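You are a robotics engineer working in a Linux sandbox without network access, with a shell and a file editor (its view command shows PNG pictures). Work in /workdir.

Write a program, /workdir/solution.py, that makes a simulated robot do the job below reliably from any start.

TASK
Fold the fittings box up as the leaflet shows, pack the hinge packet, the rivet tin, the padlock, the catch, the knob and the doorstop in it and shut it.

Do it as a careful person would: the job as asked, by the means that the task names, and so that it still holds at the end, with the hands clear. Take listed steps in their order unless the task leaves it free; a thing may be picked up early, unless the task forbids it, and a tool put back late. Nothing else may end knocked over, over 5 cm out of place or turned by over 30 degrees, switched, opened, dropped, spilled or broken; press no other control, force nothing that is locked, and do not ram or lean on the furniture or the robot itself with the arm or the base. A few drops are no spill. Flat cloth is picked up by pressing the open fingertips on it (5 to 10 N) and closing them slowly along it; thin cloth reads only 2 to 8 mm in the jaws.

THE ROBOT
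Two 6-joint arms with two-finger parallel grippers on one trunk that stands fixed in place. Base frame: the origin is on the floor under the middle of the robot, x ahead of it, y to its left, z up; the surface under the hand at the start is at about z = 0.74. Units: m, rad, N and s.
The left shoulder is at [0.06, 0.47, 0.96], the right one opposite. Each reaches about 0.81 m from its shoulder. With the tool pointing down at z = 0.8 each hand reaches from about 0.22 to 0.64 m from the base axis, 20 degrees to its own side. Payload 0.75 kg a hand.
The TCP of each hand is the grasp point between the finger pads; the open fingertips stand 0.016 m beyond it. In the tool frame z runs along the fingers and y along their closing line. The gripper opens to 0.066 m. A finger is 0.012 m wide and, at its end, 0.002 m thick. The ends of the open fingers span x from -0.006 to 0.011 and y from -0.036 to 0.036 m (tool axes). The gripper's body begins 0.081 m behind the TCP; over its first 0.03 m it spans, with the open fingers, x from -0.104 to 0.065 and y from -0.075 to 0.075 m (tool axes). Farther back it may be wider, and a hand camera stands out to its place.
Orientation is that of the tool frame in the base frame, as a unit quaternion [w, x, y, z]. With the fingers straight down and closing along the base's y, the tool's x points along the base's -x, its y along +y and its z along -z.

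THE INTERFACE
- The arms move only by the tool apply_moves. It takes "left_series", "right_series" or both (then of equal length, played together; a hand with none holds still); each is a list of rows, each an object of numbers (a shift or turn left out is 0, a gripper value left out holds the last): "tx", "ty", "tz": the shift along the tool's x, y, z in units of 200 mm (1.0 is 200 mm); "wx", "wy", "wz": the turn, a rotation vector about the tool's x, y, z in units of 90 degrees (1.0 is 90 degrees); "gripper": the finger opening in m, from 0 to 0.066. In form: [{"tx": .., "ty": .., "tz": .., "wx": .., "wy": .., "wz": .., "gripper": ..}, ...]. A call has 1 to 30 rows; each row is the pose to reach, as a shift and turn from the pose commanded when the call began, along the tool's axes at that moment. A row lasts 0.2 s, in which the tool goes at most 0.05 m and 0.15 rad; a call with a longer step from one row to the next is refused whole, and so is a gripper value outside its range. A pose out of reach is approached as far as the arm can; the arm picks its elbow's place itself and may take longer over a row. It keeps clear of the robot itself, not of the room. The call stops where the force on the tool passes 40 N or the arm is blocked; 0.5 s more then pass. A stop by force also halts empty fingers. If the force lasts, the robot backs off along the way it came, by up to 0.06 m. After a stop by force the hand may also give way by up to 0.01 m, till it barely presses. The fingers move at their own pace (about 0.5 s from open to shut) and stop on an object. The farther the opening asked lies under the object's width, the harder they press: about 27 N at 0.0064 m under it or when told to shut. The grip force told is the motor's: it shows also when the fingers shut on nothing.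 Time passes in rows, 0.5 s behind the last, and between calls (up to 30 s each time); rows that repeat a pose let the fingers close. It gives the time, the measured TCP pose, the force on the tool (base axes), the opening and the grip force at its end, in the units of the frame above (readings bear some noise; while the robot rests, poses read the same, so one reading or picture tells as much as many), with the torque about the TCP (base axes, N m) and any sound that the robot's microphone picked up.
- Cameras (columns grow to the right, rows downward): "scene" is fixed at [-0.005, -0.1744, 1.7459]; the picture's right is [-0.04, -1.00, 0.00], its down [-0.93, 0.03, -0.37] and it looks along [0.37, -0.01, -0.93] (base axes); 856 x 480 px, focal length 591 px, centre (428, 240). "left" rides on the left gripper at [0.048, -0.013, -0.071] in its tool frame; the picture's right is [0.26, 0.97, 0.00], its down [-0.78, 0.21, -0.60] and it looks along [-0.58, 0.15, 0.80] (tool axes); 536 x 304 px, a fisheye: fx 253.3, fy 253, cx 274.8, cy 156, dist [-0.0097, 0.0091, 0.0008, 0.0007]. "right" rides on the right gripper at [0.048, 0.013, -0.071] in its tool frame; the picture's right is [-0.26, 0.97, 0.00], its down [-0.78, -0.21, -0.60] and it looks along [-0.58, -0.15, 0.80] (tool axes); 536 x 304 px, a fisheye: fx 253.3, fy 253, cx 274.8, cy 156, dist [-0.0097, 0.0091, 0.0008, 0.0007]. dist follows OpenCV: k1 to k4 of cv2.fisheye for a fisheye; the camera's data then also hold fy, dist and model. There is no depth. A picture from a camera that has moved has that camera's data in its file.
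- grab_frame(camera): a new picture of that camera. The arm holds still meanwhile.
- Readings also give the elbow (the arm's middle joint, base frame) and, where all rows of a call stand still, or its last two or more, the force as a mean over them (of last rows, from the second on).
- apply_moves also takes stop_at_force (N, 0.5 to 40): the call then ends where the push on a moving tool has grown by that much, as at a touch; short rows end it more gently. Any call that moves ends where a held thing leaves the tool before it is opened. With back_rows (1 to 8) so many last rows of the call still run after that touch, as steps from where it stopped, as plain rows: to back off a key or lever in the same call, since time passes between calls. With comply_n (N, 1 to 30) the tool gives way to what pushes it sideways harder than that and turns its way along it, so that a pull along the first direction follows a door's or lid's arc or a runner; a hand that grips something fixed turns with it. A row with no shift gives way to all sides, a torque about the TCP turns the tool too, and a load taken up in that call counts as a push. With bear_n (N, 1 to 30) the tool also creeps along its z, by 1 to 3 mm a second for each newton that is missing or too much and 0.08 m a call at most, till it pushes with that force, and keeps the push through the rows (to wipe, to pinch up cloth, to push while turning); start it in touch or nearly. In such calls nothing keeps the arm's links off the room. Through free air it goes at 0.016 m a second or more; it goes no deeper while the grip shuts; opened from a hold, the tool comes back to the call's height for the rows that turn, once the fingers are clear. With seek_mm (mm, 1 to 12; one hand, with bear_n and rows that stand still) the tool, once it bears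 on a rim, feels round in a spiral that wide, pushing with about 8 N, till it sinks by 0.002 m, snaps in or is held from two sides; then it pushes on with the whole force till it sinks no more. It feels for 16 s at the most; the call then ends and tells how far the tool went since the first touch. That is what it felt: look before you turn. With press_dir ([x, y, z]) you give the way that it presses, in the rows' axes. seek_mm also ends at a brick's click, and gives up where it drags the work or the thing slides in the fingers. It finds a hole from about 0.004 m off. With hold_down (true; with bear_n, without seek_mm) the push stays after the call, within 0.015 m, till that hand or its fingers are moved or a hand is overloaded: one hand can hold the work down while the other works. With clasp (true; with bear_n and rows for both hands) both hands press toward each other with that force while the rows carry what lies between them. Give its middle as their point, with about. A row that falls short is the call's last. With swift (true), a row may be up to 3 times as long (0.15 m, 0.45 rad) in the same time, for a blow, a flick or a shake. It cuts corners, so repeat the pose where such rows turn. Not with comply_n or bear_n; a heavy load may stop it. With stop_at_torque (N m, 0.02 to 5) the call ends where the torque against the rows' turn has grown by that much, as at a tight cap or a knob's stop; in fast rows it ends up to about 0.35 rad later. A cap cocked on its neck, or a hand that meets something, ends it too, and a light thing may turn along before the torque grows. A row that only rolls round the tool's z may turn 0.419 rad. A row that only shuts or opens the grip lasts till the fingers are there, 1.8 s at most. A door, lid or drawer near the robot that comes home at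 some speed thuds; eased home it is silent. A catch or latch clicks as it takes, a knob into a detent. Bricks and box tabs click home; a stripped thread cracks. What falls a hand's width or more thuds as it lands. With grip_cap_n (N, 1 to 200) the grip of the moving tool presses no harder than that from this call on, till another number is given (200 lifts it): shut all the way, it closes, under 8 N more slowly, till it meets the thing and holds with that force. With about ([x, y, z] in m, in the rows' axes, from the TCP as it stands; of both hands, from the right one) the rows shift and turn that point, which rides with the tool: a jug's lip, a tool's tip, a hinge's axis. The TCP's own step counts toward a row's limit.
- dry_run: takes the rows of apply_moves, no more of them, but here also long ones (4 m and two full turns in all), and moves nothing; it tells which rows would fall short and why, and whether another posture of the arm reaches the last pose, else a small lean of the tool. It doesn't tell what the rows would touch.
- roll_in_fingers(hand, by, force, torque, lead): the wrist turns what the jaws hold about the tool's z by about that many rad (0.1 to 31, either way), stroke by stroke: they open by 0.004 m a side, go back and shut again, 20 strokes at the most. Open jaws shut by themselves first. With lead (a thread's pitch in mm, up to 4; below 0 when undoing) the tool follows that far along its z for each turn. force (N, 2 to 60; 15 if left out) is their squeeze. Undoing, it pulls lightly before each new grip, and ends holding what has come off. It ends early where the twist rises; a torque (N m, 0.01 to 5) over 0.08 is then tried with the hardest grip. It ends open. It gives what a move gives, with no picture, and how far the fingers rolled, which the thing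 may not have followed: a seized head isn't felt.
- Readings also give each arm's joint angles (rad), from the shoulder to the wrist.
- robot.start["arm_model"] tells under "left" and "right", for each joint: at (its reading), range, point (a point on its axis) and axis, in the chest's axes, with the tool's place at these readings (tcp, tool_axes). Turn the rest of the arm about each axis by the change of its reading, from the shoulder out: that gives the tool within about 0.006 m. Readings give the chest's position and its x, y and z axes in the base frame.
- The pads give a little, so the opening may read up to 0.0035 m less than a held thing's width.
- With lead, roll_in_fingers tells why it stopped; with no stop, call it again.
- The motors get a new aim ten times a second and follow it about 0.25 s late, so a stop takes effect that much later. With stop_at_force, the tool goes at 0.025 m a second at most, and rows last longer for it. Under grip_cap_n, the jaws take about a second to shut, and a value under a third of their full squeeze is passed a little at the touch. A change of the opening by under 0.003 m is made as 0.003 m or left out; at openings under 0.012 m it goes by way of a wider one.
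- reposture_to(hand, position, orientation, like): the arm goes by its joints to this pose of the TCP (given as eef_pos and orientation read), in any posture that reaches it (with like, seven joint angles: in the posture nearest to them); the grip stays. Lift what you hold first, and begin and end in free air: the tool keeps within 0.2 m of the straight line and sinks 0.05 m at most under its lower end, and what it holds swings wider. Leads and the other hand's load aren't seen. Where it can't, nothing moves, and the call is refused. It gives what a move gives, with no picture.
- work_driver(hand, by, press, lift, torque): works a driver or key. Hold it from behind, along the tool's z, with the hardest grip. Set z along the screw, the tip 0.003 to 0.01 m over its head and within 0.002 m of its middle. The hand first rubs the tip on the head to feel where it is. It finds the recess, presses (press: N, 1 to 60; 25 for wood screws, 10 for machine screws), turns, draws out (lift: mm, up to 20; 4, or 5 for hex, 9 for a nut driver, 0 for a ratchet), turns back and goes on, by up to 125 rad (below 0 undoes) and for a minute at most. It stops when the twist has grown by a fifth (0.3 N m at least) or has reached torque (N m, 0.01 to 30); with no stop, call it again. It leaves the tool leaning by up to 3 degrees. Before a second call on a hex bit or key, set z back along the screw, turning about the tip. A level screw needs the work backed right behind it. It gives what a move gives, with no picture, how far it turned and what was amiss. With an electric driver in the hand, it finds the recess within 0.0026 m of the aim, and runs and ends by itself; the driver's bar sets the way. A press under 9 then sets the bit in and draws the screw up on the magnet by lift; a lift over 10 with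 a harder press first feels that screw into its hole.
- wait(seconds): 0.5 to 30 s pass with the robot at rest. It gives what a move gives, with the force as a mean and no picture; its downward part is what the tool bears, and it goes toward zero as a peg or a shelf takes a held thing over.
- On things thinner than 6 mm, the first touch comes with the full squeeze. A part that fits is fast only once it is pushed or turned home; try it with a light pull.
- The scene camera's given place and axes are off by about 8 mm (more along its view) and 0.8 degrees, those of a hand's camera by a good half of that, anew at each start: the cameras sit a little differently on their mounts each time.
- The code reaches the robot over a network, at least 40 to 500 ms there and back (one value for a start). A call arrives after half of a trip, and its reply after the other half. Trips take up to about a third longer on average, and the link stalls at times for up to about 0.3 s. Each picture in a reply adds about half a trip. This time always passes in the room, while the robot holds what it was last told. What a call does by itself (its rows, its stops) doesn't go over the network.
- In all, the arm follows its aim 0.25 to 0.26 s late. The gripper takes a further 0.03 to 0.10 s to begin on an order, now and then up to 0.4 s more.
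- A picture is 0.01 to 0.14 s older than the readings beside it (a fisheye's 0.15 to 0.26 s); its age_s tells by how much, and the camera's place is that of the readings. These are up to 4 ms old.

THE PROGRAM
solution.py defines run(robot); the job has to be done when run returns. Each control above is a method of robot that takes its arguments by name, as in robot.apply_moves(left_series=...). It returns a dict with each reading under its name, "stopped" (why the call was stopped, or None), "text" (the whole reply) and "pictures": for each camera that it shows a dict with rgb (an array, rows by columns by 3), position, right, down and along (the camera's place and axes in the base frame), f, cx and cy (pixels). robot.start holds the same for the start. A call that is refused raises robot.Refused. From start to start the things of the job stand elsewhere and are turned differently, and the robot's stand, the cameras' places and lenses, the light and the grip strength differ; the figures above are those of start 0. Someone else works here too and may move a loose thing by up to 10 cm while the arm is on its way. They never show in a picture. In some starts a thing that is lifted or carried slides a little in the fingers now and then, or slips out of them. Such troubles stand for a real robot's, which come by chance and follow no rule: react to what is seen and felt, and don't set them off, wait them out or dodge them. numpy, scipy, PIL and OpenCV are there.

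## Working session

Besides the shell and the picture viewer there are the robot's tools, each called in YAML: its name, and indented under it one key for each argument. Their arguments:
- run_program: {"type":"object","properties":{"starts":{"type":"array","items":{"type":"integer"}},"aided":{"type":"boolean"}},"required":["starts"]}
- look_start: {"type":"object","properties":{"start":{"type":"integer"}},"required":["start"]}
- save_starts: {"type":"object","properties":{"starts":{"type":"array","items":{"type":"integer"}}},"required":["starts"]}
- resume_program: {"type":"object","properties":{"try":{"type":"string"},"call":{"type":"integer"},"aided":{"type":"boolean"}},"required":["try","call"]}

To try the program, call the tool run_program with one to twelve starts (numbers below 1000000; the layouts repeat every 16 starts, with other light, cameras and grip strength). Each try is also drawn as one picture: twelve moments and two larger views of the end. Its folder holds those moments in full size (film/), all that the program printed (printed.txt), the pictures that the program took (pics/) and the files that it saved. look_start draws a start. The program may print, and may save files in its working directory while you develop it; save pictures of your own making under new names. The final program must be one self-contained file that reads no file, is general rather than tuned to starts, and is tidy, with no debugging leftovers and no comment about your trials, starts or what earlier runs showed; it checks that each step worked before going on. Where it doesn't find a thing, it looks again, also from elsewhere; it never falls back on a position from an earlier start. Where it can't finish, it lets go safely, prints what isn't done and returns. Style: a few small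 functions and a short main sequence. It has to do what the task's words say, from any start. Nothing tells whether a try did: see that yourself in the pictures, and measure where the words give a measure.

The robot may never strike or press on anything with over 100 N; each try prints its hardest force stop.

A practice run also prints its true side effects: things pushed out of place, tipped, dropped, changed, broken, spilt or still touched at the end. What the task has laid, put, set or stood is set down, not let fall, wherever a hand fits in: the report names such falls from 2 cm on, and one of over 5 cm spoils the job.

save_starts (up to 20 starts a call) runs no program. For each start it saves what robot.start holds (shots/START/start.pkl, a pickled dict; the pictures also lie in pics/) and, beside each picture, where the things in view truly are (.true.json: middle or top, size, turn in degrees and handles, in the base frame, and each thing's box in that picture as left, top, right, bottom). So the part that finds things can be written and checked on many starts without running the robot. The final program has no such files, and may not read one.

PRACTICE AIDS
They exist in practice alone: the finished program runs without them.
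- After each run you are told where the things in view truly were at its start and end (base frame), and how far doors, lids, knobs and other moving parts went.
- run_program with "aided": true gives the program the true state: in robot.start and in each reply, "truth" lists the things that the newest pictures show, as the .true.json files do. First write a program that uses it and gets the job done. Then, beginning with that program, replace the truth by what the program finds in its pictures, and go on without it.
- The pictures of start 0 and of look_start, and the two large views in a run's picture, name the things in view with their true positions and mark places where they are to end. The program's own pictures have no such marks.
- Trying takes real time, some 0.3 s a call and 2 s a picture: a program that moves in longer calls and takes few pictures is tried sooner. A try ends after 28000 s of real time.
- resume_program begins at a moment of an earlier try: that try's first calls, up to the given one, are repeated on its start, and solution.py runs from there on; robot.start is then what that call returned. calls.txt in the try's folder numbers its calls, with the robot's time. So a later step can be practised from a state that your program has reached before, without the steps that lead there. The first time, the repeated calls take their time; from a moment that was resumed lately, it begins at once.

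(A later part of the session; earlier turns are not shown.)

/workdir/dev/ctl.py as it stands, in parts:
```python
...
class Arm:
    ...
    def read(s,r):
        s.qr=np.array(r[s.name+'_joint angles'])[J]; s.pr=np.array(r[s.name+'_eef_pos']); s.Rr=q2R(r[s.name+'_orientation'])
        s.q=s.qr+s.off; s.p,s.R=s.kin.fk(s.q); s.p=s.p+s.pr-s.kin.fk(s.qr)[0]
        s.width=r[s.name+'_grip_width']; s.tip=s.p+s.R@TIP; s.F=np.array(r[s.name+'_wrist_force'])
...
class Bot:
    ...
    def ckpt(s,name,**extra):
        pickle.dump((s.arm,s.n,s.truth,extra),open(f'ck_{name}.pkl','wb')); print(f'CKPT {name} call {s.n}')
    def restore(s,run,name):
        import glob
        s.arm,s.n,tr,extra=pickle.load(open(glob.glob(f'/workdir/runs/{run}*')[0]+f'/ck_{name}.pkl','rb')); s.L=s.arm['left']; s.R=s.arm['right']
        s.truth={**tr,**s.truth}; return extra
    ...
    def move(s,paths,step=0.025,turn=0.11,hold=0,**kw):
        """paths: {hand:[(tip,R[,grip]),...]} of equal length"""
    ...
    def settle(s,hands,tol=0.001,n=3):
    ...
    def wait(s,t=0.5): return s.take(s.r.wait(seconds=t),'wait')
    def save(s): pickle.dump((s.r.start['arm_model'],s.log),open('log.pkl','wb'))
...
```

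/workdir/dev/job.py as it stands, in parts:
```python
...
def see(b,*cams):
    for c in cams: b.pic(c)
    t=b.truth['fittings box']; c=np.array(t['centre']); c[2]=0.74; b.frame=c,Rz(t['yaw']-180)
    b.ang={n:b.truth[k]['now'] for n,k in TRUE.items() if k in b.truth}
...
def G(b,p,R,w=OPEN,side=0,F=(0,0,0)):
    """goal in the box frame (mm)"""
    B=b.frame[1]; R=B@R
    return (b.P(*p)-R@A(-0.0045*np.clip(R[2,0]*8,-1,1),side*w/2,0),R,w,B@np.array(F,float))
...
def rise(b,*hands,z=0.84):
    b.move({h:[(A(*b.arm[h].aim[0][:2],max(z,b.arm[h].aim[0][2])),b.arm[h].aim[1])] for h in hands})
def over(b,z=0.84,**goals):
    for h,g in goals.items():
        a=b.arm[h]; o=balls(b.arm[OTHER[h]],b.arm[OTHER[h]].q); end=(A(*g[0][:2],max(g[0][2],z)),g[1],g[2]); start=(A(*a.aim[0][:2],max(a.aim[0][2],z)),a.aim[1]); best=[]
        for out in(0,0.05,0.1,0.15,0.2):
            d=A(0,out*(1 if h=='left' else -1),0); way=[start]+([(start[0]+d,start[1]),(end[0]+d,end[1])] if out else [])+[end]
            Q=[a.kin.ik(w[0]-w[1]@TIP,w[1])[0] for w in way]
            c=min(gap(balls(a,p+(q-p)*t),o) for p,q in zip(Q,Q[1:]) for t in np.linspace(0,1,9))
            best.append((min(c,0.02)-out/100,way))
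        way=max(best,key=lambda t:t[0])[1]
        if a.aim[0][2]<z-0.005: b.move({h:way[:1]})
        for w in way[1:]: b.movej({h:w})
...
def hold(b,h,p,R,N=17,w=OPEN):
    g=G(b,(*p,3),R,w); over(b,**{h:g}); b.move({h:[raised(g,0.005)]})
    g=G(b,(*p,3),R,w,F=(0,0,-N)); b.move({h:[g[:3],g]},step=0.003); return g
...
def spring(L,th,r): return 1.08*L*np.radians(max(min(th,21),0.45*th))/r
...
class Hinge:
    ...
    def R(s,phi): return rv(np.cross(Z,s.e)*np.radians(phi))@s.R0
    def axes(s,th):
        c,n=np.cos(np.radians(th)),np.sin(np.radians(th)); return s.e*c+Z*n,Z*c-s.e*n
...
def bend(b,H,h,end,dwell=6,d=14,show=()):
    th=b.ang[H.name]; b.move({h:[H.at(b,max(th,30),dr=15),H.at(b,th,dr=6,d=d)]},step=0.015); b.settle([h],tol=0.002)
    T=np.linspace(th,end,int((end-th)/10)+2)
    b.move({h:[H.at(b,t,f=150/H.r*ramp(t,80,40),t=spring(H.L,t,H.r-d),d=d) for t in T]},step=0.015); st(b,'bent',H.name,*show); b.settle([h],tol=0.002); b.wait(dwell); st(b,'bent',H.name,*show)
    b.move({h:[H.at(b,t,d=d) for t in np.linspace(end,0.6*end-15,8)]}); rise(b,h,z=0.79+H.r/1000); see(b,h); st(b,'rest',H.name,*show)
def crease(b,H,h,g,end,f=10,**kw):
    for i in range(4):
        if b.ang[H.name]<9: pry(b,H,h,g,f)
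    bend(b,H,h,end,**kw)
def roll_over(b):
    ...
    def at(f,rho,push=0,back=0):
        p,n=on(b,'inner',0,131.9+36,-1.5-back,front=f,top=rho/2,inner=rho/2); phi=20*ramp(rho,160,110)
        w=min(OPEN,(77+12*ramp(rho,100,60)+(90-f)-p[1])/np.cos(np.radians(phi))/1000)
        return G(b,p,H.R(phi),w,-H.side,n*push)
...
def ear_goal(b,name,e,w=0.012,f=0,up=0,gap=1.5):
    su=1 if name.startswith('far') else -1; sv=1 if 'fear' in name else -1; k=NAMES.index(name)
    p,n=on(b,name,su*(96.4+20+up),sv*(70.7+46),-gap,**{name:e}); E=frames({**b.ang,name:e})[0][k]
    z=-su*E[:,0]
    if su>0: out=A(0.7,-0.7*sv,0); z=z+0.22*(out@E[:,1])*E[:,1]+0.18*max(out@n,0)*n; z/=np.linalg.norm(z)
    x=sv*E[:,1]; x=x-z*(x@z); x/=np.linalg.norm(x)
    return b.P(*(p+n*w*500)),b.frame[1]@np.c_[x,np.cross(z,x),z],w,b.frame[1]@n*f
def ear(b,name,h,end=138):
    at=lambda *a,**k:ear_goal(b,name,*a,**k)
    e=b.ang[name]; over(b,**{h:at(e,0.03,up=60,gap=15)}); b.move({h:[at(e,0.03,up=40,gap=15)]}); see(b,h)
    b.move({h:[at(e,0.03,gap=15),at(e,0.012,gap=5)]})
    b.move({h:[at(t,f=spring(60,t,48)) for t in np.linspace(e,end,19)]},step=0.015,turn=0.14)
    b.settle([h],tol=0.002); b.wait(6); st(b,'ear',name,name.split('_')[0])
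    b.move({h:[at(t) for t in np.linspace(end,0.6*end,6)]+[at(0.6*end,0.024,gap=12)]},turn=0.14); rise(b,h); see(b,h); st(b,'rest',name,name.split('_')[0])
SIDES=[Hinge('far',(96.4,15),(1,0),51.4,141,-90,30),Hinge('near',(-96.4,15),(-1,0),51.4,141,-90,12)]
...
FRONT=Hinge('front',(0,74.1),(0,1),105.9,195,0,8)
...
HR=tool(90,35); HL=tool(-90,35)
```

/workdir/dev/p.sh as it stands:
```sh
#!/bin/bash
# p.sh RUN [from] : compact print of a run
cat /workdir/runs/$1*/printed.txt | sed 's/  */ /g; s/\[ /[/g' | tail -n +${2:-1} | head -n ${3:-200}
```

```bash
cd /workdir; sed -i 's|w=min(OPEN,(77+12\*ramp(rho,100,60)+(90-f)-p\[1\])/np.cos(np.radians(phi))/1000)|w=OPEN if rho<50 else min(OPEN,(77+12*ramp(rho,100,60)-p[1])/np.cos(np.radians(phi))/1000)|' dev/job.py
cat > solution.py <<'EOF'
import sys; sys.path.insert(0,'/workdir/dev')
from job import *
def run(robot):
    b=Bot(robot); b.__dict__.update(b.restore('031','front')); g=b.g
    roll_over(b)
    b.ckpt('rolled',frame=b.frame,ang=b.ang,g=g)
    b.save()
EOF
dev/p.sh 031 1 32 | cut -c1-120
```

```text
calibration of start 3
dragged t14 box 401,79,0,179/0 l[-72 340 235] e[-2 0 -5] F[5 -1 0] r[-3 0 4] e[0 -4 -1] F[-3 -14 14]
placed t16 box 401,78,0,180/0 l[-72 342 235] e[-1 0 -5] F[5 0 0] r[-3 -2 22] e[0 -3 -4] F[7 10 -8]
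held t21 box 401,78,0,180/0 l[-73 342 235] e[-2 0 -5] F[4 0 0] r[-1 -4 3] e[-1 -3 -2] F[-3 -1 24]
in t32 box 400,78,0,180/0 far=3 l[111 15 9] e[-4 4 2] F[32 -10 -6] r[-1 -4 4] e[-1 -3 -2] F[-9 -4 24]
pried t34 box 399,79,0,-180/0 far=12 l[68 -6 34] e[-36 -17 -6] F[10 -7 -3] r[-2 -4 4] e[-2 -3 -2] F[-4 1 22]
set t35 box 399,78,0,-180/0 far=12 l[119 11 53] e[1 0 4] F[-15 9 2] r[0 -4 3] e[-2 -3 -2] F[2 5 22]
bent t41 box 399,78,0,-180/0 far=138 l[54 12 35] e[-1 1 0] F[8 -3 10] r[0 -4 3] e[-2 -3 -2] F[2 5 24]
bent t48 box 399,78,0,-180/0 far=140 l[53 12 33] e[-3 1 -1] F[2 0 9] r[0 -4 3] e[-2 -3 -2] F[1 4 24]
rest t51 box 399,78,0,-180/0 far=82 l[82 11 100] e[0 -1 -2] F[0 -2 -7] r[-1 -5 3] e[-3 -3 -2] F[2 3 24]
in t62 box 398,77,0,-180/0 near=0 l[-117 14 1] e[-2 3 -4] F[-20 12 7] r[-1 -5 4] e[-3 -4 -2] F[12 10 20]
pried t64 box 399,76,0,-179/0 near=69 l[-83 14 44] e[20 4 6] F[-5 1 -5] r[-1 -6 3] e[-3 -5 -2] F[8 7 22]
 near -3 call 44
set t65 box 399,76,0,-179/0 near=33 l[-115 15 49] e[1 0 1] F[6 -10 -7] r[-1 -5 3] e[-3 -5 -2] F[0 -1 22]
 near -14 call 47
bent t70 box 399,76,0,-179/0 near=140 l[-51 12 38] e[4 1 4] F[-9 9 16] r[0 -5 3] e[-2 -6 -2] F[0 0 19]
bent t79 box 399,76,0,-179/0 near=142 l[-57 11 30] e[-2 0 -3] F[-4 8 10] r[0 -5 3] e[-2 -6 -2] F[-1 -1 22]
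rest t82 box 399,76,0,-179/0 near=84 l[-89 7 98] e[-7 -4 -3] F[1 0 -7] r[0 -5 3] e[-2 -6 -2] F[0 0 21]
CKPT sides call 54
ear t111 box 398,76,0,-179/0 near_fear=136 near=69 l[-74 31 26] e[0 -1 2] F[0 -2 -6] r[0 -56 3] e[0 -4 -2] F[2 4 22]
rest t116 box 398,75,0,-179/0 near_fear=79 near=71 l[-48 79 102] e[4 4 2] F[0 -1 -6] r[1 -55 3] e[0 -4 -2] F[2 4 24]
ear t136 box 398,75,0,-179/0 far_fear=141 far=73 l[75 32 25] e[1 0 0] F[-5 6 2] r[0 -55 3] e[-1 -5 -2] F[2 3 25]
rest t141 box 398,75,0,-179/0 far_fear=83 far=74 l[53 76 98] e[-1 2 -2] F[2 0 -6] r[0 -55 3] e[-1 -5 -2] F[2 5 24]
CKPT ears call 83
in t147 box 398,75,0,-179/0 front=0 l[5 148 4] e[1 1 -1] F[-4 7 4] r[0 -55 3] e[-1 -5 -2] F[2 -2 23]
pried t150 box 398,75,0,-179/0 front=0 l[-1 110 77] e[-5 -13 4] F[0 1 -7] r[0 -55 3] e[-1 -5 -2] F[-1 -3 23]
set t151 box 398,75,0,-179/0 front=0 l[5 136 83] e[0 1 1] F[9 -7 -6] r[0 -55 3] e[-1 -5 -2] F[-3 -4 27]
in t159 box 398,75,0,-179/0 front=0 l[4 147 4] e[-1 0 -1] F[-8 11 8] r[0 -55 3] e[-1 -5 -2] F[-5 -8 24]
pried t162 box 398,74,0,-179/0 front=30 l[4 116 76] e[-1 -7 2] F[-1 5 -6] r[0 -55 3] e[-1 -5 -2] F[5 3 22]
set t163 box 398,74,0,-179/0 front=9 l[4 135 84] e[0 -1 1] F[9 -8 -6] r[0 -54 3] e[-1 -5 -2] F[1 2 25]
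in t169 box 398,74,0,-179/0 front=8 l[4 143 4] e[-1 -4 -1] F[-8 12 6] r[0 -54 4] e[-1 -5 -2] F[-5 -9 24]
pried t172 box 398,74,2,-179/2 front=38 l[1 113 74] e[-3 -10 0] F[3 0 -9] r[0 -54 4] e[-1 -5 -2] F[-1 -4 24]
```

resume_program:
  try: "031_start3"
  call: 120
  aided: true

```text
start 3: the program crashed; ended at 202 s after 10 calls; force stops 1, the hardest at 40 N; side effects: order box is still touched; order box roll is still touched; order box inner is still touched; picture: runs/032_start3/film.png
truly, at the start (base frame, m): fittings box middle [0.431, 0.046, 0.741], turned 175.0 degrees; hinge packet middle [0.342, -0.304, 0.75], turned -164.0 degrees; fittings box inside top [0.431, 0.045, 0.743], turned 175.0 degrees; rivet tin middle [0.45, -0.361, 0.75], turned 37.0 degrees; padlock middle [0.686, -0.288, 0.748], turned 63.0 degrees; catch middle [0.304, 0.286, 0.748], turned -53.0 degrees; knob middle [0.542, 0.375, 0.752], turned 35.0 degrees; doorstop middle [0.468, 0.294, 0.751], turned -63.0 degrees; fittings box right front ear middle [0.318, 0.157, 0.741], turned to -0.0 degrees (shut 90.0, open 0.0); fittings box inner wall middle [0.445, 0.203, 0.741], turned to -0.0 degrees (shut 90.0, open 0.0); fittings box wall top middle [0.442, 0.174, 0.741], turned to -0.0 degrees (shut 90.0, open 0.0); fittings box front wall middle [0.44, 0.146, 0.741], turned to -0.0 degrees (shut 90.0, open 0.0); fittings box right lid wing middle [0.302, -0.14, 0.741], turned to 0.0 degrees (shut 90.0, open 0.0); fittings box lid middle [0.413, -0.147, 0.741], turned to 0.0 degrees (shut 90.0, open 0.0); fittings box right back ear middle [0.3, -0.041, 0.741], turned to 0.0 degrees (shut 90.0, open 0.0); fittings box right side middle [0.309,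 0.058, 0.741], turned to 0.0 degrees (shut 90.0, open 0.0)
truly, at the end (base frame, m): fittings box middle [0.398, 0.074, 0.741], turned -179.0 degrees; hinge packet middle [0.342, -0.304, 0.75], turned -164.0 degrees; fittings box inside top [0.398, 0.072, 0.743], turned -179.0 degrees; rivet tin middle [0.45, -0.361, 0.75], turned 37.0 degrees; padlock middle [0.686, -0.288, 0.748], turned 63.0 degrees; catch middle [0.304, 0.286, 0.748], turned -53.0 degrees; knob middle [0.542, 0.375, 0.752], turned 35.0 degrees; doorstop middle [0.468, 0.294, 0.751], turned -63.0 degrees; fittings box inner wall middle [0.398, 0.106, 0.798], turned to 9.7 degrees (shut 90.0, open 0.0); fittings box wall top middle [0.397, 0.133, 0.792], turned to 56.3 degrees (shut 90.0, open 0.0); fittings box back wall middle [0.4, -0.026, 0.742], turned to 0.1 degrees (shut 90.0, open 0.0); fittings box front wall middle [0.397, 0.142, 0.767], turned to 102.9 degrees (shut 90.0, open 0.0); fittings box left front ear middle [0.487, 0.122, 0.771], turned to 145.9 degrees (shut 90.0, open 0.0); fittings box right front ear middle [0.308, 0.119, 0.771], turned to 145.9 degrees (shut 90.0, open 0.0); fittings box left back ear middle [0.505, -0.024, 0.766], turned to -0.6 degrees (shut 90.0, open 0.0); fittings box right back ear middle [0.292, -0.027, 0.765], turned to -5.6 degrees (shut 90.0, open 0.0)
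truly, parts that move: fittings box right front ear turns from 90 (shut) to 0 (open) degrees: -0 at the start, -19.1 to 152.5 on the way, 145.9 at the end; fittings box inner wall turns from 90 (shut) to 0 (open) degrees: -0 at the start, -0.3 to 13.3 on the way, 9.7 at the end; fittings box wall top turns from 90 (shut) to 0 (open) degrees: -0 at the start, -0 to 56.5 on the way, 56.3 at the end; fittings box front wall turns from 90 (shut) to 0 (open) degrees: -0 at the start, -0 to 103.5 on the way, 102.9 at the end; fittings box right lid wing turns from 90 (shut) to 0 (open) degrees: 0 at the start, 0 to 0 on the way, 0 at the end; fittings box lid turns from 90 (shut) to 0 (open) degrees: 0 at the start, -0.3 to 0 on the way, -0.3 at the end; fittings box right back ear turns from 90 (shut) to 0 (open) degrees: 0 at the start, -19.1 to 0.3 on the way, -5.6 at the end; fittings box right side turns from 90 (shut) to 0 (open) degrees: 0 at the start, 0 to 143.1 on the way, 71 at the end
40        t195 box 398,74,0,-179/0 front=96 top=13 inner=10 near=71 far=73 near_fear=111 far_fear=116 l[ 6 83 76] e[ 1  2 -1] F[-9 10  2] r[  0 -55   3] e[-1 -6 -2] F[ 0 -1 27]
70        t197 box 398,74,0,-179/0 front=103 top=26 inner=13 near=71 far=69 near_fear=138 far_fear=138 l[ 7 63 65] e[2 2 1] F[-5  7  8] r[  0 -55   3] e[-1 -6 -2] F[ 0 -1 27]
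90        t199 box 398,74,0,-179/0 front=102 top=48 inner=13 near=71 far=68 near_fear=136 far_fear=136 l[ 7 56 54] e[ 2 -1  3] F[-3  3 10] r[  0 -55   3] e[-1 -6 -2] F[ 0 -1 27]
120       t200 box 398,74,0,-179/0 front=103 top=52 inner=13 near=71 far=71 near_fear=143 far_fear=143 l[ 7 51 53] e[ 3 -6 19] F[-16  16  30] r[  1 -55   3] e[-1 -6 -2] F[ 2  1 26]
   !! stops so far: 1, the hardest at 40 N
   !! stopped in row 2 (left hand): the force on the tool passed its limit at 40 N (the readings are from after the stop); the commanded pose is now the measured one
Traceback (most recent call last):
  File "solution.py", line 5, in run
    roll_over(b)
    ~~~~~~~~~^^^
  File "/workdir/dev/job.py", line 82, in roll_over
    b.move({'left':[at(90,t,3) for t in T]},step=0.01); b.pic('right'); st(b,T[-1],*names)
    ~~~~~~^^^^^^^^^^^^^^^^^^^^^^^^^^^^^^^^^^^^^^^^^^^^
  File "/workdir/dev/ctl.py", line 85, in move
    return s.play(seq,**kw)
           ~~~~~~^^^^^^^^^^
  File "/workdir/dev/ctl.py", line 112, in play
    if r['stopped'] or 'out of reach' in r['text']: s.save(); raise RuntimeError('stopped')
                                                              ^^^^^^^^^^^^^^^^^^^^^^^^^^^^^
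RuntimeError: stopped
```

```bash
cd /workdir; cat > solution.py <<'EOF'
import sys; sys.path.insert(0,'/workdir/dev')
from job import *
def run(robot):
    b=Bot(robot); b.__dict__.update(b.restore('031','sides')); g=b.g
    b.move({'right':[g[:3]]}); g=hold(b,'right',(0,-55),HR); see(b,'right')
    h='left'; name='near_fear'; s0=b.ang['near']
    def s(tag): print(tag,b.truth['right front ear']['now'],b.truth['right side']['now'],np.round(1000*(b.L.tip-b.L.aim[0])),b.last['time_s'])
    at=lambda *a,**k:ear_goal(b,name,*a,**k)
    e=b.ang[name]; over(b,**{h:at(e,0.03,up=60,gap=15)}); b.move({h:[at(e,0.03,up=40,gap=15)]}); see(b,h)
    b.move({h:[at(e,0.03,gap=15),at(e,0.012,gap=5)]}); s('caged')
    for T in np.linspace(e,142,18).reshape(6,3):
        b.move({h:[at(t,f=spring(60,t,48)) for t in T]},step=0.015,turn=0.14); s(T[-1])
    b.wait(3); s('w'); b.wait(3); s('w')
    for T in np.linspace(135,80,6).reshape(3,2):
        b.move({h:[at(t) for t in T]},step=0.015,turn=0.14); s(T[-1])
    b.move({h:[at(80,0.024,gap=12)]}); s('open'); rise(b,h); s('up'); see(b,h)
    H=SIDES[0]; R=H.R(0)
    def push(th):
        rad,nor=H.axes(th); return G(b,H.p+rad*38+nor*5,R,0)
    over(b,left=push(105)); b.move({h:[push(105)]}); see(b,h)
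    for th in(74,68,60,50):
        b.move({h:[push(th)]},step=0.01); b.wait(5); a=b.truth['left side']['now']; b.move({h:[push(105)]}); r=b.truth['left side']['now']; b.wait(5); print('far pushed to',a,'rest',r,b.truth['left side']['now'])
    b.save()
EOF
```

```text
(no output)
```

resume_program:
  try: "031_start3"
  call: 54
  aided: true

```text
start 3: the program ran to its end; ended at 180 s after 43 calls; force stops 0; side effects: order box is still touched; picture: runs/033_start3/film.png
truly, at the start (base frame, m): fittings box middle [0.431, 0.046, 0.741], turned 175.0 degrees; hinge packet middle [0.342, -0.304, 0.75], turned -164.0 degrees; fittings box inside top [0.431, 0.045, 0.743], turned 175.0 degrees; rivet tin middle [0.45, -0.361, 0.75], turned 37.0 degrees; padlock middle [0.686, -0.288, 0.748], turned 63.0 degrees; catch middle [0.304, 0.286, 0.748], turned -53.0 degrees; knob middle [0.542, 0.375, 0.752], turned 35.0 degrees; doorstop middle [0.468, 0.294, 0.751], turned -63.0 degrees; fittings box right front ear middle [0.318, 0.157, 0.741], turned to -0.0 degrees (shut 90.0, open 0.0); fittings box inner wall middle [0.445, 0.203, 0.741], turned to -0.0 degrees (shut 90.0, open 0.0); fittings box wall top middle [0.442, 0.174, 0.741], turned to -0.0 degrees (shut 90.0, open 0.0); fittings box front wall middle [0.44, 0.146, 0.741], turned to -0.0 degrees (shut 90.0, open 0.0); fittings box right lid wing middle [0.302, -0.14, 0.741], turned to 0.0 degrees (shut 90.0, open 0.0); fittings box lid middle [0.413, -0.147, 0.741], turned to 0.0 degrees (shut 90.0, open 0.0); fittings box right back ear middle [0.3, -0.041, 0.741], turned to 0.0 degrees (shut 90.0, open 0.0); fittings box right side middle [0.309, 0.058, 0.741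], turned to 0.0 degrees (shut 90.0, open 0.0)
truly, at the end (base frame, m): fittings box middle [0.398, 0.074, 0.741], turned -179.0 degrees; fittings box inside top [0.398, 0.072, 0.743], turned -179.0 degrees; rivet tin middle [0.45, -0.361, 0.75], turned 37.0 degrees; padlock middle [0.686, -0.288, 0.748], turned 63.0 degrees; catch middle [0.304, 0.286, 0.748], turned -53.0 degrees; knob middle [0.542, 0.375, 0.752], turned 35.0 degrees; doorstop middle [0.468, 0.294, 0.751], turned -63.0 degrees; fittings box back wall middle [0.399, -0.026, 0.741], turned to 0.2 degrees (shut 90.0, open 0.0); fittings box left side middle [0.505, 0.075, 0.765], turned to 65.6 degrees (shut 90.0, open 0.0); fittings box left front ear middle [0.504, 0.175, 0.765], turned to -0.6 degrees (shut 90.0, open 0.0); fittings box left back ear middle [0.506, -0.024, 0.764], turned to -0.6 degrees (shut 90.0, open 0.0); fittings box right back ear middle [0.291, -0.027, 0.764], turned to -5.6 degrees (shut 90.0, open 0.0); fittings box right side middle [0.292, 0.072, 0.765], turned to 69.3 degrees (shut 90.0, open 0.0); fittings box front wall middle [0.397, 0.174, 0.742], turned to 0.2 degrees (shut 90.0, open 0.0); fittings box lid middle [0.4, -0.12, 0.742], turned to -0.2 degrees (shut 90.0, open 0.0); fittings box wall top middle [0.396, 0.203, 0.742], turned to -0.0 degrees (shut 90.0, open 0.0)
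truly, parts that move: fittings box right front ear turns from 90 (shut) to 0 (open) degrees: -0 at the start, -19.1 to 153 on the way, 90.3 at the end; fittings box inner wall turns from 90 (shut) to 0 (open) degrees: -0 at the start, -0 to -0 on the way, 0 at the end; fittings box wall top turns from 90 (shut) to 0 (open) degrees: -0 at the start, -0 to -0 on the way, -0 at the end; fittings box front wall turns from 90 (shut) to 0 (open) degrees: -0 at the start, -0 to 0.2 on the way, 0.2 at the end; fittings box right lid wing turns from 90 (shut) to 0 (open) degrees: 0 at the start, 0 to 0 on the way, 0 at the end; fittings box lid turns from 90 (shut) to 0 (open) degrees: 0 at the start, -0.2 to 0 on the way, -0.2 at the end; fittings box right back ear turns from 90 (shut) to 0 (open) degrees: 0 at the start, -19.1 to 0.3 on the way, -5.6 at the end; fittings box right side turns from 90 (shut) to 0 (open) degrees: 0 at the start, 0 to 143.1 on the way, 69.3 at the end
caged -8.8 78.5 [-10.  -1.  -4.] 94.6
11.676470588235293 7.1 78.5 [-8. -4. -4.] 96.3
37.74117647058823 30.9 83.7 [-9. -3. -4.] 98.1
63.80588235294117 62.6 82.2 [-8. -4. -3.] 100.0
89.87058823529411 92.3 82.0 [-9. -3. -4.] 101.9
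115.93529411764705 128.1 81.4 [-11.  -6.  -5.] 103.8
142.0 152.2 68.3 [-11.  -5.  -5.] 105.6
w 152.7 68.2 [-12.  -6.  -5.] 109.3
w 153.0 68.2 [-12.  -7.  -4.] 112.9
124.0 126.1 68.6 [-7. -2. -4.] 114.2
102.0 105.5 69.3 [-7. -4. -4.] 115.7
80.0 90.4 69.3 [-7. -3. -4.] 117.2
open 90.3 69.3 [-8. -4. -4.] 118.5
up 90.3 69.3 [-8. -5. -2.] 119.8
far pushed to 78.2 rest 78.1 78.1
far pushed to 74.5 rest 74.5 74.5
far pushed to 68.0 rest 68.0 68.0
far pushed to 61.4 rest 65.6 65.6
```

```bash
cd /workdir; python3 - <<'EOF'
s=open('dev/job.py').read()
s=s.replace('''        way=max(best,key=lambda t:t[0])[1]
''','''        way=max(best,key=lambda t:t[0])[1]; a.bias=np.zeros(6)
''')
s=s.replace("b.move({h:[at(e,0.03,up=40,gap=15)]}); see(b,h)","b.move({h:[at(e,0.03,up=40,gap=15)]}); b.settle([h],tol=0.002); see(b,h)")
s=s.replace("su*(96.4+20+up),sv*(70.7+46)","su*(96.4+22+up),sv*(70.7+49)")
s=s.replace("b.move({h:[H.at(b,t,d=d) for t in np.linspace(end,0.6*end-15,8)]})","b.arm[h].bias=np.zeros(6); b.move({h:[H.at(b,t,d=d) for t in np.linspace(end,0.6*end-15,8)]})")
open('dev/job.py','w').write(s)
EOF
cat > solution.py <<'EOF'
import sys; sys.path.insert(0,'/workdir/dev')
from job import *
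def run(robot):
    b=Bot(robot); b.__dict__.update(b.restore('031','sides')); g=b.g
    b.move({'right':[g[:3]]}); g=hold(b,'right',(0,-55),HR); see(b,'right')
    for n in('near_fear','far_fear'): ear(b,n,'left',130)
    for H in SIDES:
        b.ang[H.name]=60; over(b,left=H.at(b,60,dr=15)); bend(b,H,'left',96,dwell=1)
    b.ckpt('ears',frame=b.frame,ang=b.ang,g=g)
    crease(b,FRONT,'left',g,97,f=6,show=('top','inner','near','far','near_fear','far_fear'))
    b.ckpt('front',frame=b.frame,ang=b.ang,g=g)
    roll_over(b)
    b.ckpt('rolled',frame=b.frame,ang=b.ang,g=g)
    b.save()
EOF
```

```text
(no output)
```

resume_program:
  try: "031_start3"
  call: 54
  aided: true

```text
start 3: the program crashed; ended at 225 s after 91 calls; force stops 1, the hardest at 40 N; side effects: order box is still touched; order box inner is still touched; picture: runs/034_start3/film.png
truly, at the start (base frame, m): fittings box middle [0.431, 0.046, 0.741], turned 175.0 degrees; hinge packet middle [0.342, -0.304, 0.75], turned -164.0 degrees; fittings box inside top [0.431, 0.045, 0.743], turned 175.0 degrees; rivet tin middle [0.45, -0.361, 0.75], turned 37.0 degrees; padlock middle [0.686, -0.288, 0.748], turned 63.0 degrees; catch middle [0.304, 0.286, 0.748], turned -53.0 degrees; knob middle [0.542, 0.375, 0.752], turned 35.0 degrees; doorstop middle [0.468, 0.294, 0.751], turned -63.0 degrees; fittings box right front ear middle [0.318, 0.157, 0.741], turned to -0.0 degrees (shut 90.0, open 0.0); fittings box inner wall middle [0.445, 0.203, 0.741], turned to -0.0 degrees (shut 90.0, open 0.0); fittings box wall top middle [0.442, 0.174, 0.741], turned to -0.0 degrees (shut 90.0, open 0.0); fittings box front wall middle [0.44, 0.146, 0.741], turned to -0.0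 degrees (shut 90.0, open 0.0); fittings box right lid wing middle [0.302, -0.14, 0.741], turned to 0.0 degrees (shut 90.0, open 0.0); fittings box lid middle [0.413, -0.147, 0.741], turned to 0.0 degrees (shut 90.0, open 0.0); fittings box right back ear middle [0.3, -0.041, 0.741], turned to 0.0 degrees (shut 90.0, open 0.0); fittings box right side middle [0.309, 0.058, 0.741], turned to 0.0 degrees (shut 90.0, open 0.0)
truly, at the end (base frame, m): fittings box middle [0.4, 0.072, 0.741], turned -180.0 degrees; hinge packet middle [0.342, -0.304, 0.75], turned -164.0 degrees; fittings box inside top [0.4, 0.07, 0.743], turned -180.0 degrees; rivet tin middle [0.45, -0.361, 0.75], turned 37.0 degrees; padlock middle [0.686, -0.288, 0.748], turned 63.0 degrees; catch middle [0.304, 0.286, 0.748], turned -53.0 degrees; knob middle [0.542, 0.375, 0.752], turned 35.0 degrees; doorstop middle [0.468, 0.294, 0.751], turned -63.0 degrees; fittings box wall top middle [0.399, 0.135, 0.793], turned to 52.6 degrees (shut 90.0, open 0.0); fittings box inner wall middle [0.4, 0.108, 0.802], turned to 12.7 degrees (shut 90.0, open 0.0); fittings box back wall middle [0.401, -0.028, 0.742], turned to 0.1 degrees (shut 90.0, open 0.0); fittings box front wall middle [0.399, 0.142, 0.767], turned to 99.4 degrees (shut 90.0, open 0.0); fittings box left front ear middle [0.483, 0.124, 0.772], turned to 132.0 degrees (shut 90.0, open 0.0); fittings box right front ear middle [0.316, 0.123, 0.772], turned to 132.2 degrees (shut 90.0, open 0.0); fittings box left back ear middle [0.505, -0.026, 0.766], turned to -0.6 degrees (shut 90.0, open 0.0); fittings box right back ear middle [0.294, -0.028, 0.765], turned to -5.6 degrees (shut 90.0, open 0.0)
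truly, parts that move: fittings box right front ear turns from 90 (shut) to 0 (open) degrees: -0 at the start, -5.7 to 135.6 on the way, 132.2 at the end; fittings box inner wall turns from 90 (shut) to 0 (open) degrees: -0 at the start, -0.1 to 14.3 on the way, 12.7 at the end; fittings box wall top turns from 90 (shut) to 0 (open) degrees: -0 at the start, -0.3 to 52.6 on the way, 52.6 at the end; fittings box front wall turns from 90 (shut) to 0 (open) degrees: -0 at the start, -1.8 to 99.6 on the way, 99.4 at the end; fittings box right lid wing turns from 90 (shut) to 0 (open) degrees: 0 at the start, 0 to 0 on the way, 0 at the end; fittings box lid turns from 90 (shut) to 0 (open) degrees: 0 at the start, -0.4 to 0 on the way, -0.4 at the end; fittings box right back ear turns from 90 (shut) to 0 (open) degrees: 0 at the start, -5.7 to 0 on the way, -5.6 at the end; fittings box right side turns from 90 (shut) to 0 (open) degrees: 0 at the start, 0 to 92.5 on the way, 75.1 at the end
,-179/0 front=0 l[  4 147   4] e[ 0  0 -1] F[-8 13  7] r[  1 -55   3] e[ 0 -5 -2] F[-3 -7 25]
pried     t195 box 398,74,0,-179/0 front=32 l[  4 116  76] e[ 0 -7  3] F[ 2  5 -7] r[  0 -55   3] e[-1 -5 -2] F[-3 -7 25]
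set       t196 box 398,74,0,-179/0 front=10 l[  5 134  83] e[ 1 -1  0] F[ 9 -7 -5] r[  0 -55   3] e[-1 -5 -2] F[ 5  5 25]
bent      t203 box 398,74,0,-179/0 front=91 top=7 inner=6 near=84 far=76 near_fear=72 far_fear=92 l[  6  34 107] e[ 1 -1  1] F[-7  8  4] r[  0 -55   3] e[-1 -6 -2] F[ 4  4 25]
bent      t210 box 398,74,0,-179/0 front=91 top=6 inner=5 near=84 far=76 near_fear=72 far_fear=91 l[  4  36 108] e[0 0 1] F[ 8 -4 -6] r[  0 -55   3] e[-1 -6 -2] F[ 3  3 25]
rest      t214 box 398,73,0,-179/0 front=50 top=1 inner=1 near=75 far=76 near_fear=76 far_fear=76 l[  6 123 155] e[2 3 0] F[ 0 -2 -7] r[  0 -54   3] e[-1 -6 -2] F[ 3  3 26]
CKPT front call 137
40        t220 box 398,73,0,-179/0 front=96 top=13 inner=10 near=75 far=76 near_fear=111 far_fear=111 l[ 4 86 75] e[ 0  5 -2] F[-7 10  4] r[  0 -54   3] e[-1 -6 -2] F[ 1  2 26]
70        t222 box 398,73,0,-179/0 front=98 top=39 inner=12 near=75 far=76 near_fear=125 far_fear=122 l[ 6 66 61] e[ 1  4 -2] F[-6  7  7] r[  0 -55   3] e[-1 -6 -2] F[ 2  2 26]
90        t223 box 398,73,0,-179/0 front=100 top=50 inner=14 near=75 far=76 near_fear=131 far_fear=130 l[ 6 59 55] e[2 2 3] F[-10  12  17] r[  1 -55   3] e[-1 -7 -2] F[ 2  2 26]
   !! stops so far: 1, the hardest at 40 N
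   !! stopped in row 2 (left hand): the force on the tool passed its limit at 40 N (the readings are from after the stop); the commanded pose is now the measured one
Traceback (most recent call last):
  File "solution.py", line 12, in run
    roll_over(b)
    ~~~~~~~~~^^^
  File "/workdir/dev/job.py", line 82, in roll_over
    b.move({'left':[at(90,t,3) for t in T]},step=0.01); b.pic('right'); st(b,T[-1],*names)
    ~~~~~~^^^^^^^^^^^^^^^^^^^^^^^^^^^^^^^^^^^^^^^^^^^^
  File "/workdir/dev/ctl.py", line 85, in move
    return s.play(seq,**kw)
           ~~~~~~^^^^^^^^^^
  File "/workdir/dev/ctl.py", line 112, in play
    if r['stopped'] or 'out of reach' in r['text']: s.save(); raise RuntimeError('stopped')
                                                              ^^^^^^^^^^^^^^^^^^^^^^^^^^^^^
RuntimeError: stopped
```

```bash
cd /workdir; dev/p.sh 034 1 24 | cut -c1-130
```

```text
ear t109 box 399,76,0,-179/0 near_fear=127 near=80 l[-63 35 27] e[1 -1 0] F[-3 6 2] r[-1 -56 3] e[-1 -4 -2] F[1 4 24]
rest t114 box 399,75,0,-179/0 near_fear=72 near=79 l[-47 85 102] e[4 3 2] F[1 0 -7] r[-1 -55 3] e[-1 -4 -2] F[1 3 24]
ear t133 box 398,75,0,-179/0 far_fear=129 far=77 l[64 36 27] e[-1 0 -1] F[9 -7 -4] r[-1 -55 3] e[-1 -5 -2] F[2 3 25]
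rest t138 box 398,75,0,-179/0 far_fear=75 far=76 l[52 82 98] e[-1 1 -2] F[0 -1 -7] r[0 -55 3] e[-1 -5 -2] F[1 3 24]
bent t146 box 397,75,0,-179/0 far=92 l[65 11 53] e[0 0 -1] F[-8 5 1] r[-1 -55 3] e[-2 -5 -2] F[2 2 25]
bent t148 box 397,75,0,-179/0 far=92 l[64 12 53] e[-1 1 0] F[-8 6 1] r[-1 -55 3] e[-2 -5 -2] F[0 3 26]
rest t151 box 397,75,0,-179/0 far=82 l[102 12 98] e[-1 1 -3] F[1 -2 -5] r[0 -55 3] e[-2 -5 -2] F[1 2 25]
bent t162 box 397,75,0,-179/0 near=92 l[-68 11 52] e[-3 0 0] F[0 -8 -2] r[0 -55 3] e[-2 -5 -2] F[1 3 26]
bent t166 box 398,74,1,-179/1 near=92 l[-66 10 54] e[-1 -1 1] F[-9 5 -3] r[1 -56 3] e[-1 -6 -2] F[1 1 26]
rest t170 box 398,74,0,-179/0 near=84 l[-103 13 101] e[0 2 0] F[0 0 -7] r[0 -55 3] e[-1 -6 -2] F[1 1 26]
CKPT ears call 107
in t180 box 398,74,0,-179/0 front=-0 l[4 147 4] e[-1 0 -1] F[-7 13 8] r[0 -55 4] e[-1 -5 -2] F[3 -2 21]
pried t183 box 398,74,0,-179/0 front=1 l[-3 106 76] e[-7 -17 2] F[0 0 -8] r[0 -55 3] e[-1 -5 -2] F[4 0 25]
set t184 box 398,74,0,-179/0 front=1 l[6 135 83] e[1 0 0] F[9 -7 -6] r[0 -55 3] e[-1 -6 -2] F[-6 -6 27]
in t193 box 398,74,0,-179/0 front=0 l[4 147 4] e[0 0 -1] F[-8 13 7] r[1 -55 3] e[0 -5 -2] F[-3 -7 25]
pried t195 box 398,74,0,-179/0 front=32 l[4 116 76] e[0 -7 3] F[2 5 -7] r[0 -55 3] e[-1 -5 -2] F[-3 -7 25]
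set t196 box 398,74,0,-179/0 front=10 l[5 134 83] e[1 -1 0] F[9 -7 -5] r[0 -55 3] e[-1 -5 -2] F[5 5 25]
bent t203 box 398,74,0,-179/0 front=91 top=7 inner=6 near=84 far=76 near_fear=72 far_fear=92 l[6 34 107] e[1 -1 1] F[-7 8 4] r[0 -
bent t210 box 398,74,0,-179/0 front=91 top=6 inner=5 near=84 far=76 near_fear=72 far_fear=91 l[4 36 108] e[0 0 1] F[8 -4 -6] r[0 -
rest t214 box 398,73,0,-179/0 front=50 top=1 inner=1 near=75 far=76 near_fear=76 far_fear=76 l[6 123 155] e[2 3 0] F[0 -2 -7] r[0 
CKPT front call 137
40 t220 box 398,73,0,-179/0 front=96 top=13 inner=10 near=75 far=76 near_fear=111 far_fear=111 l[4 86 75] e[0 5 -2] F[-7 10 4] r[0
70 t222 box 398,73,0,-179/0 front=98 top=39 inner=12 near=75 far=76 near_fear=125 far_fear=122 l[6 66 61] e[1 4 -2] F[-6 7 7] r[0 
90 t223 box 398,73,0,-179/0 front=100 top=50 inner=14 near=75 far=76 near_fear=131 far_fear=130 l[6 59 55] e[2 2 3] F[-10 12 17] r
```

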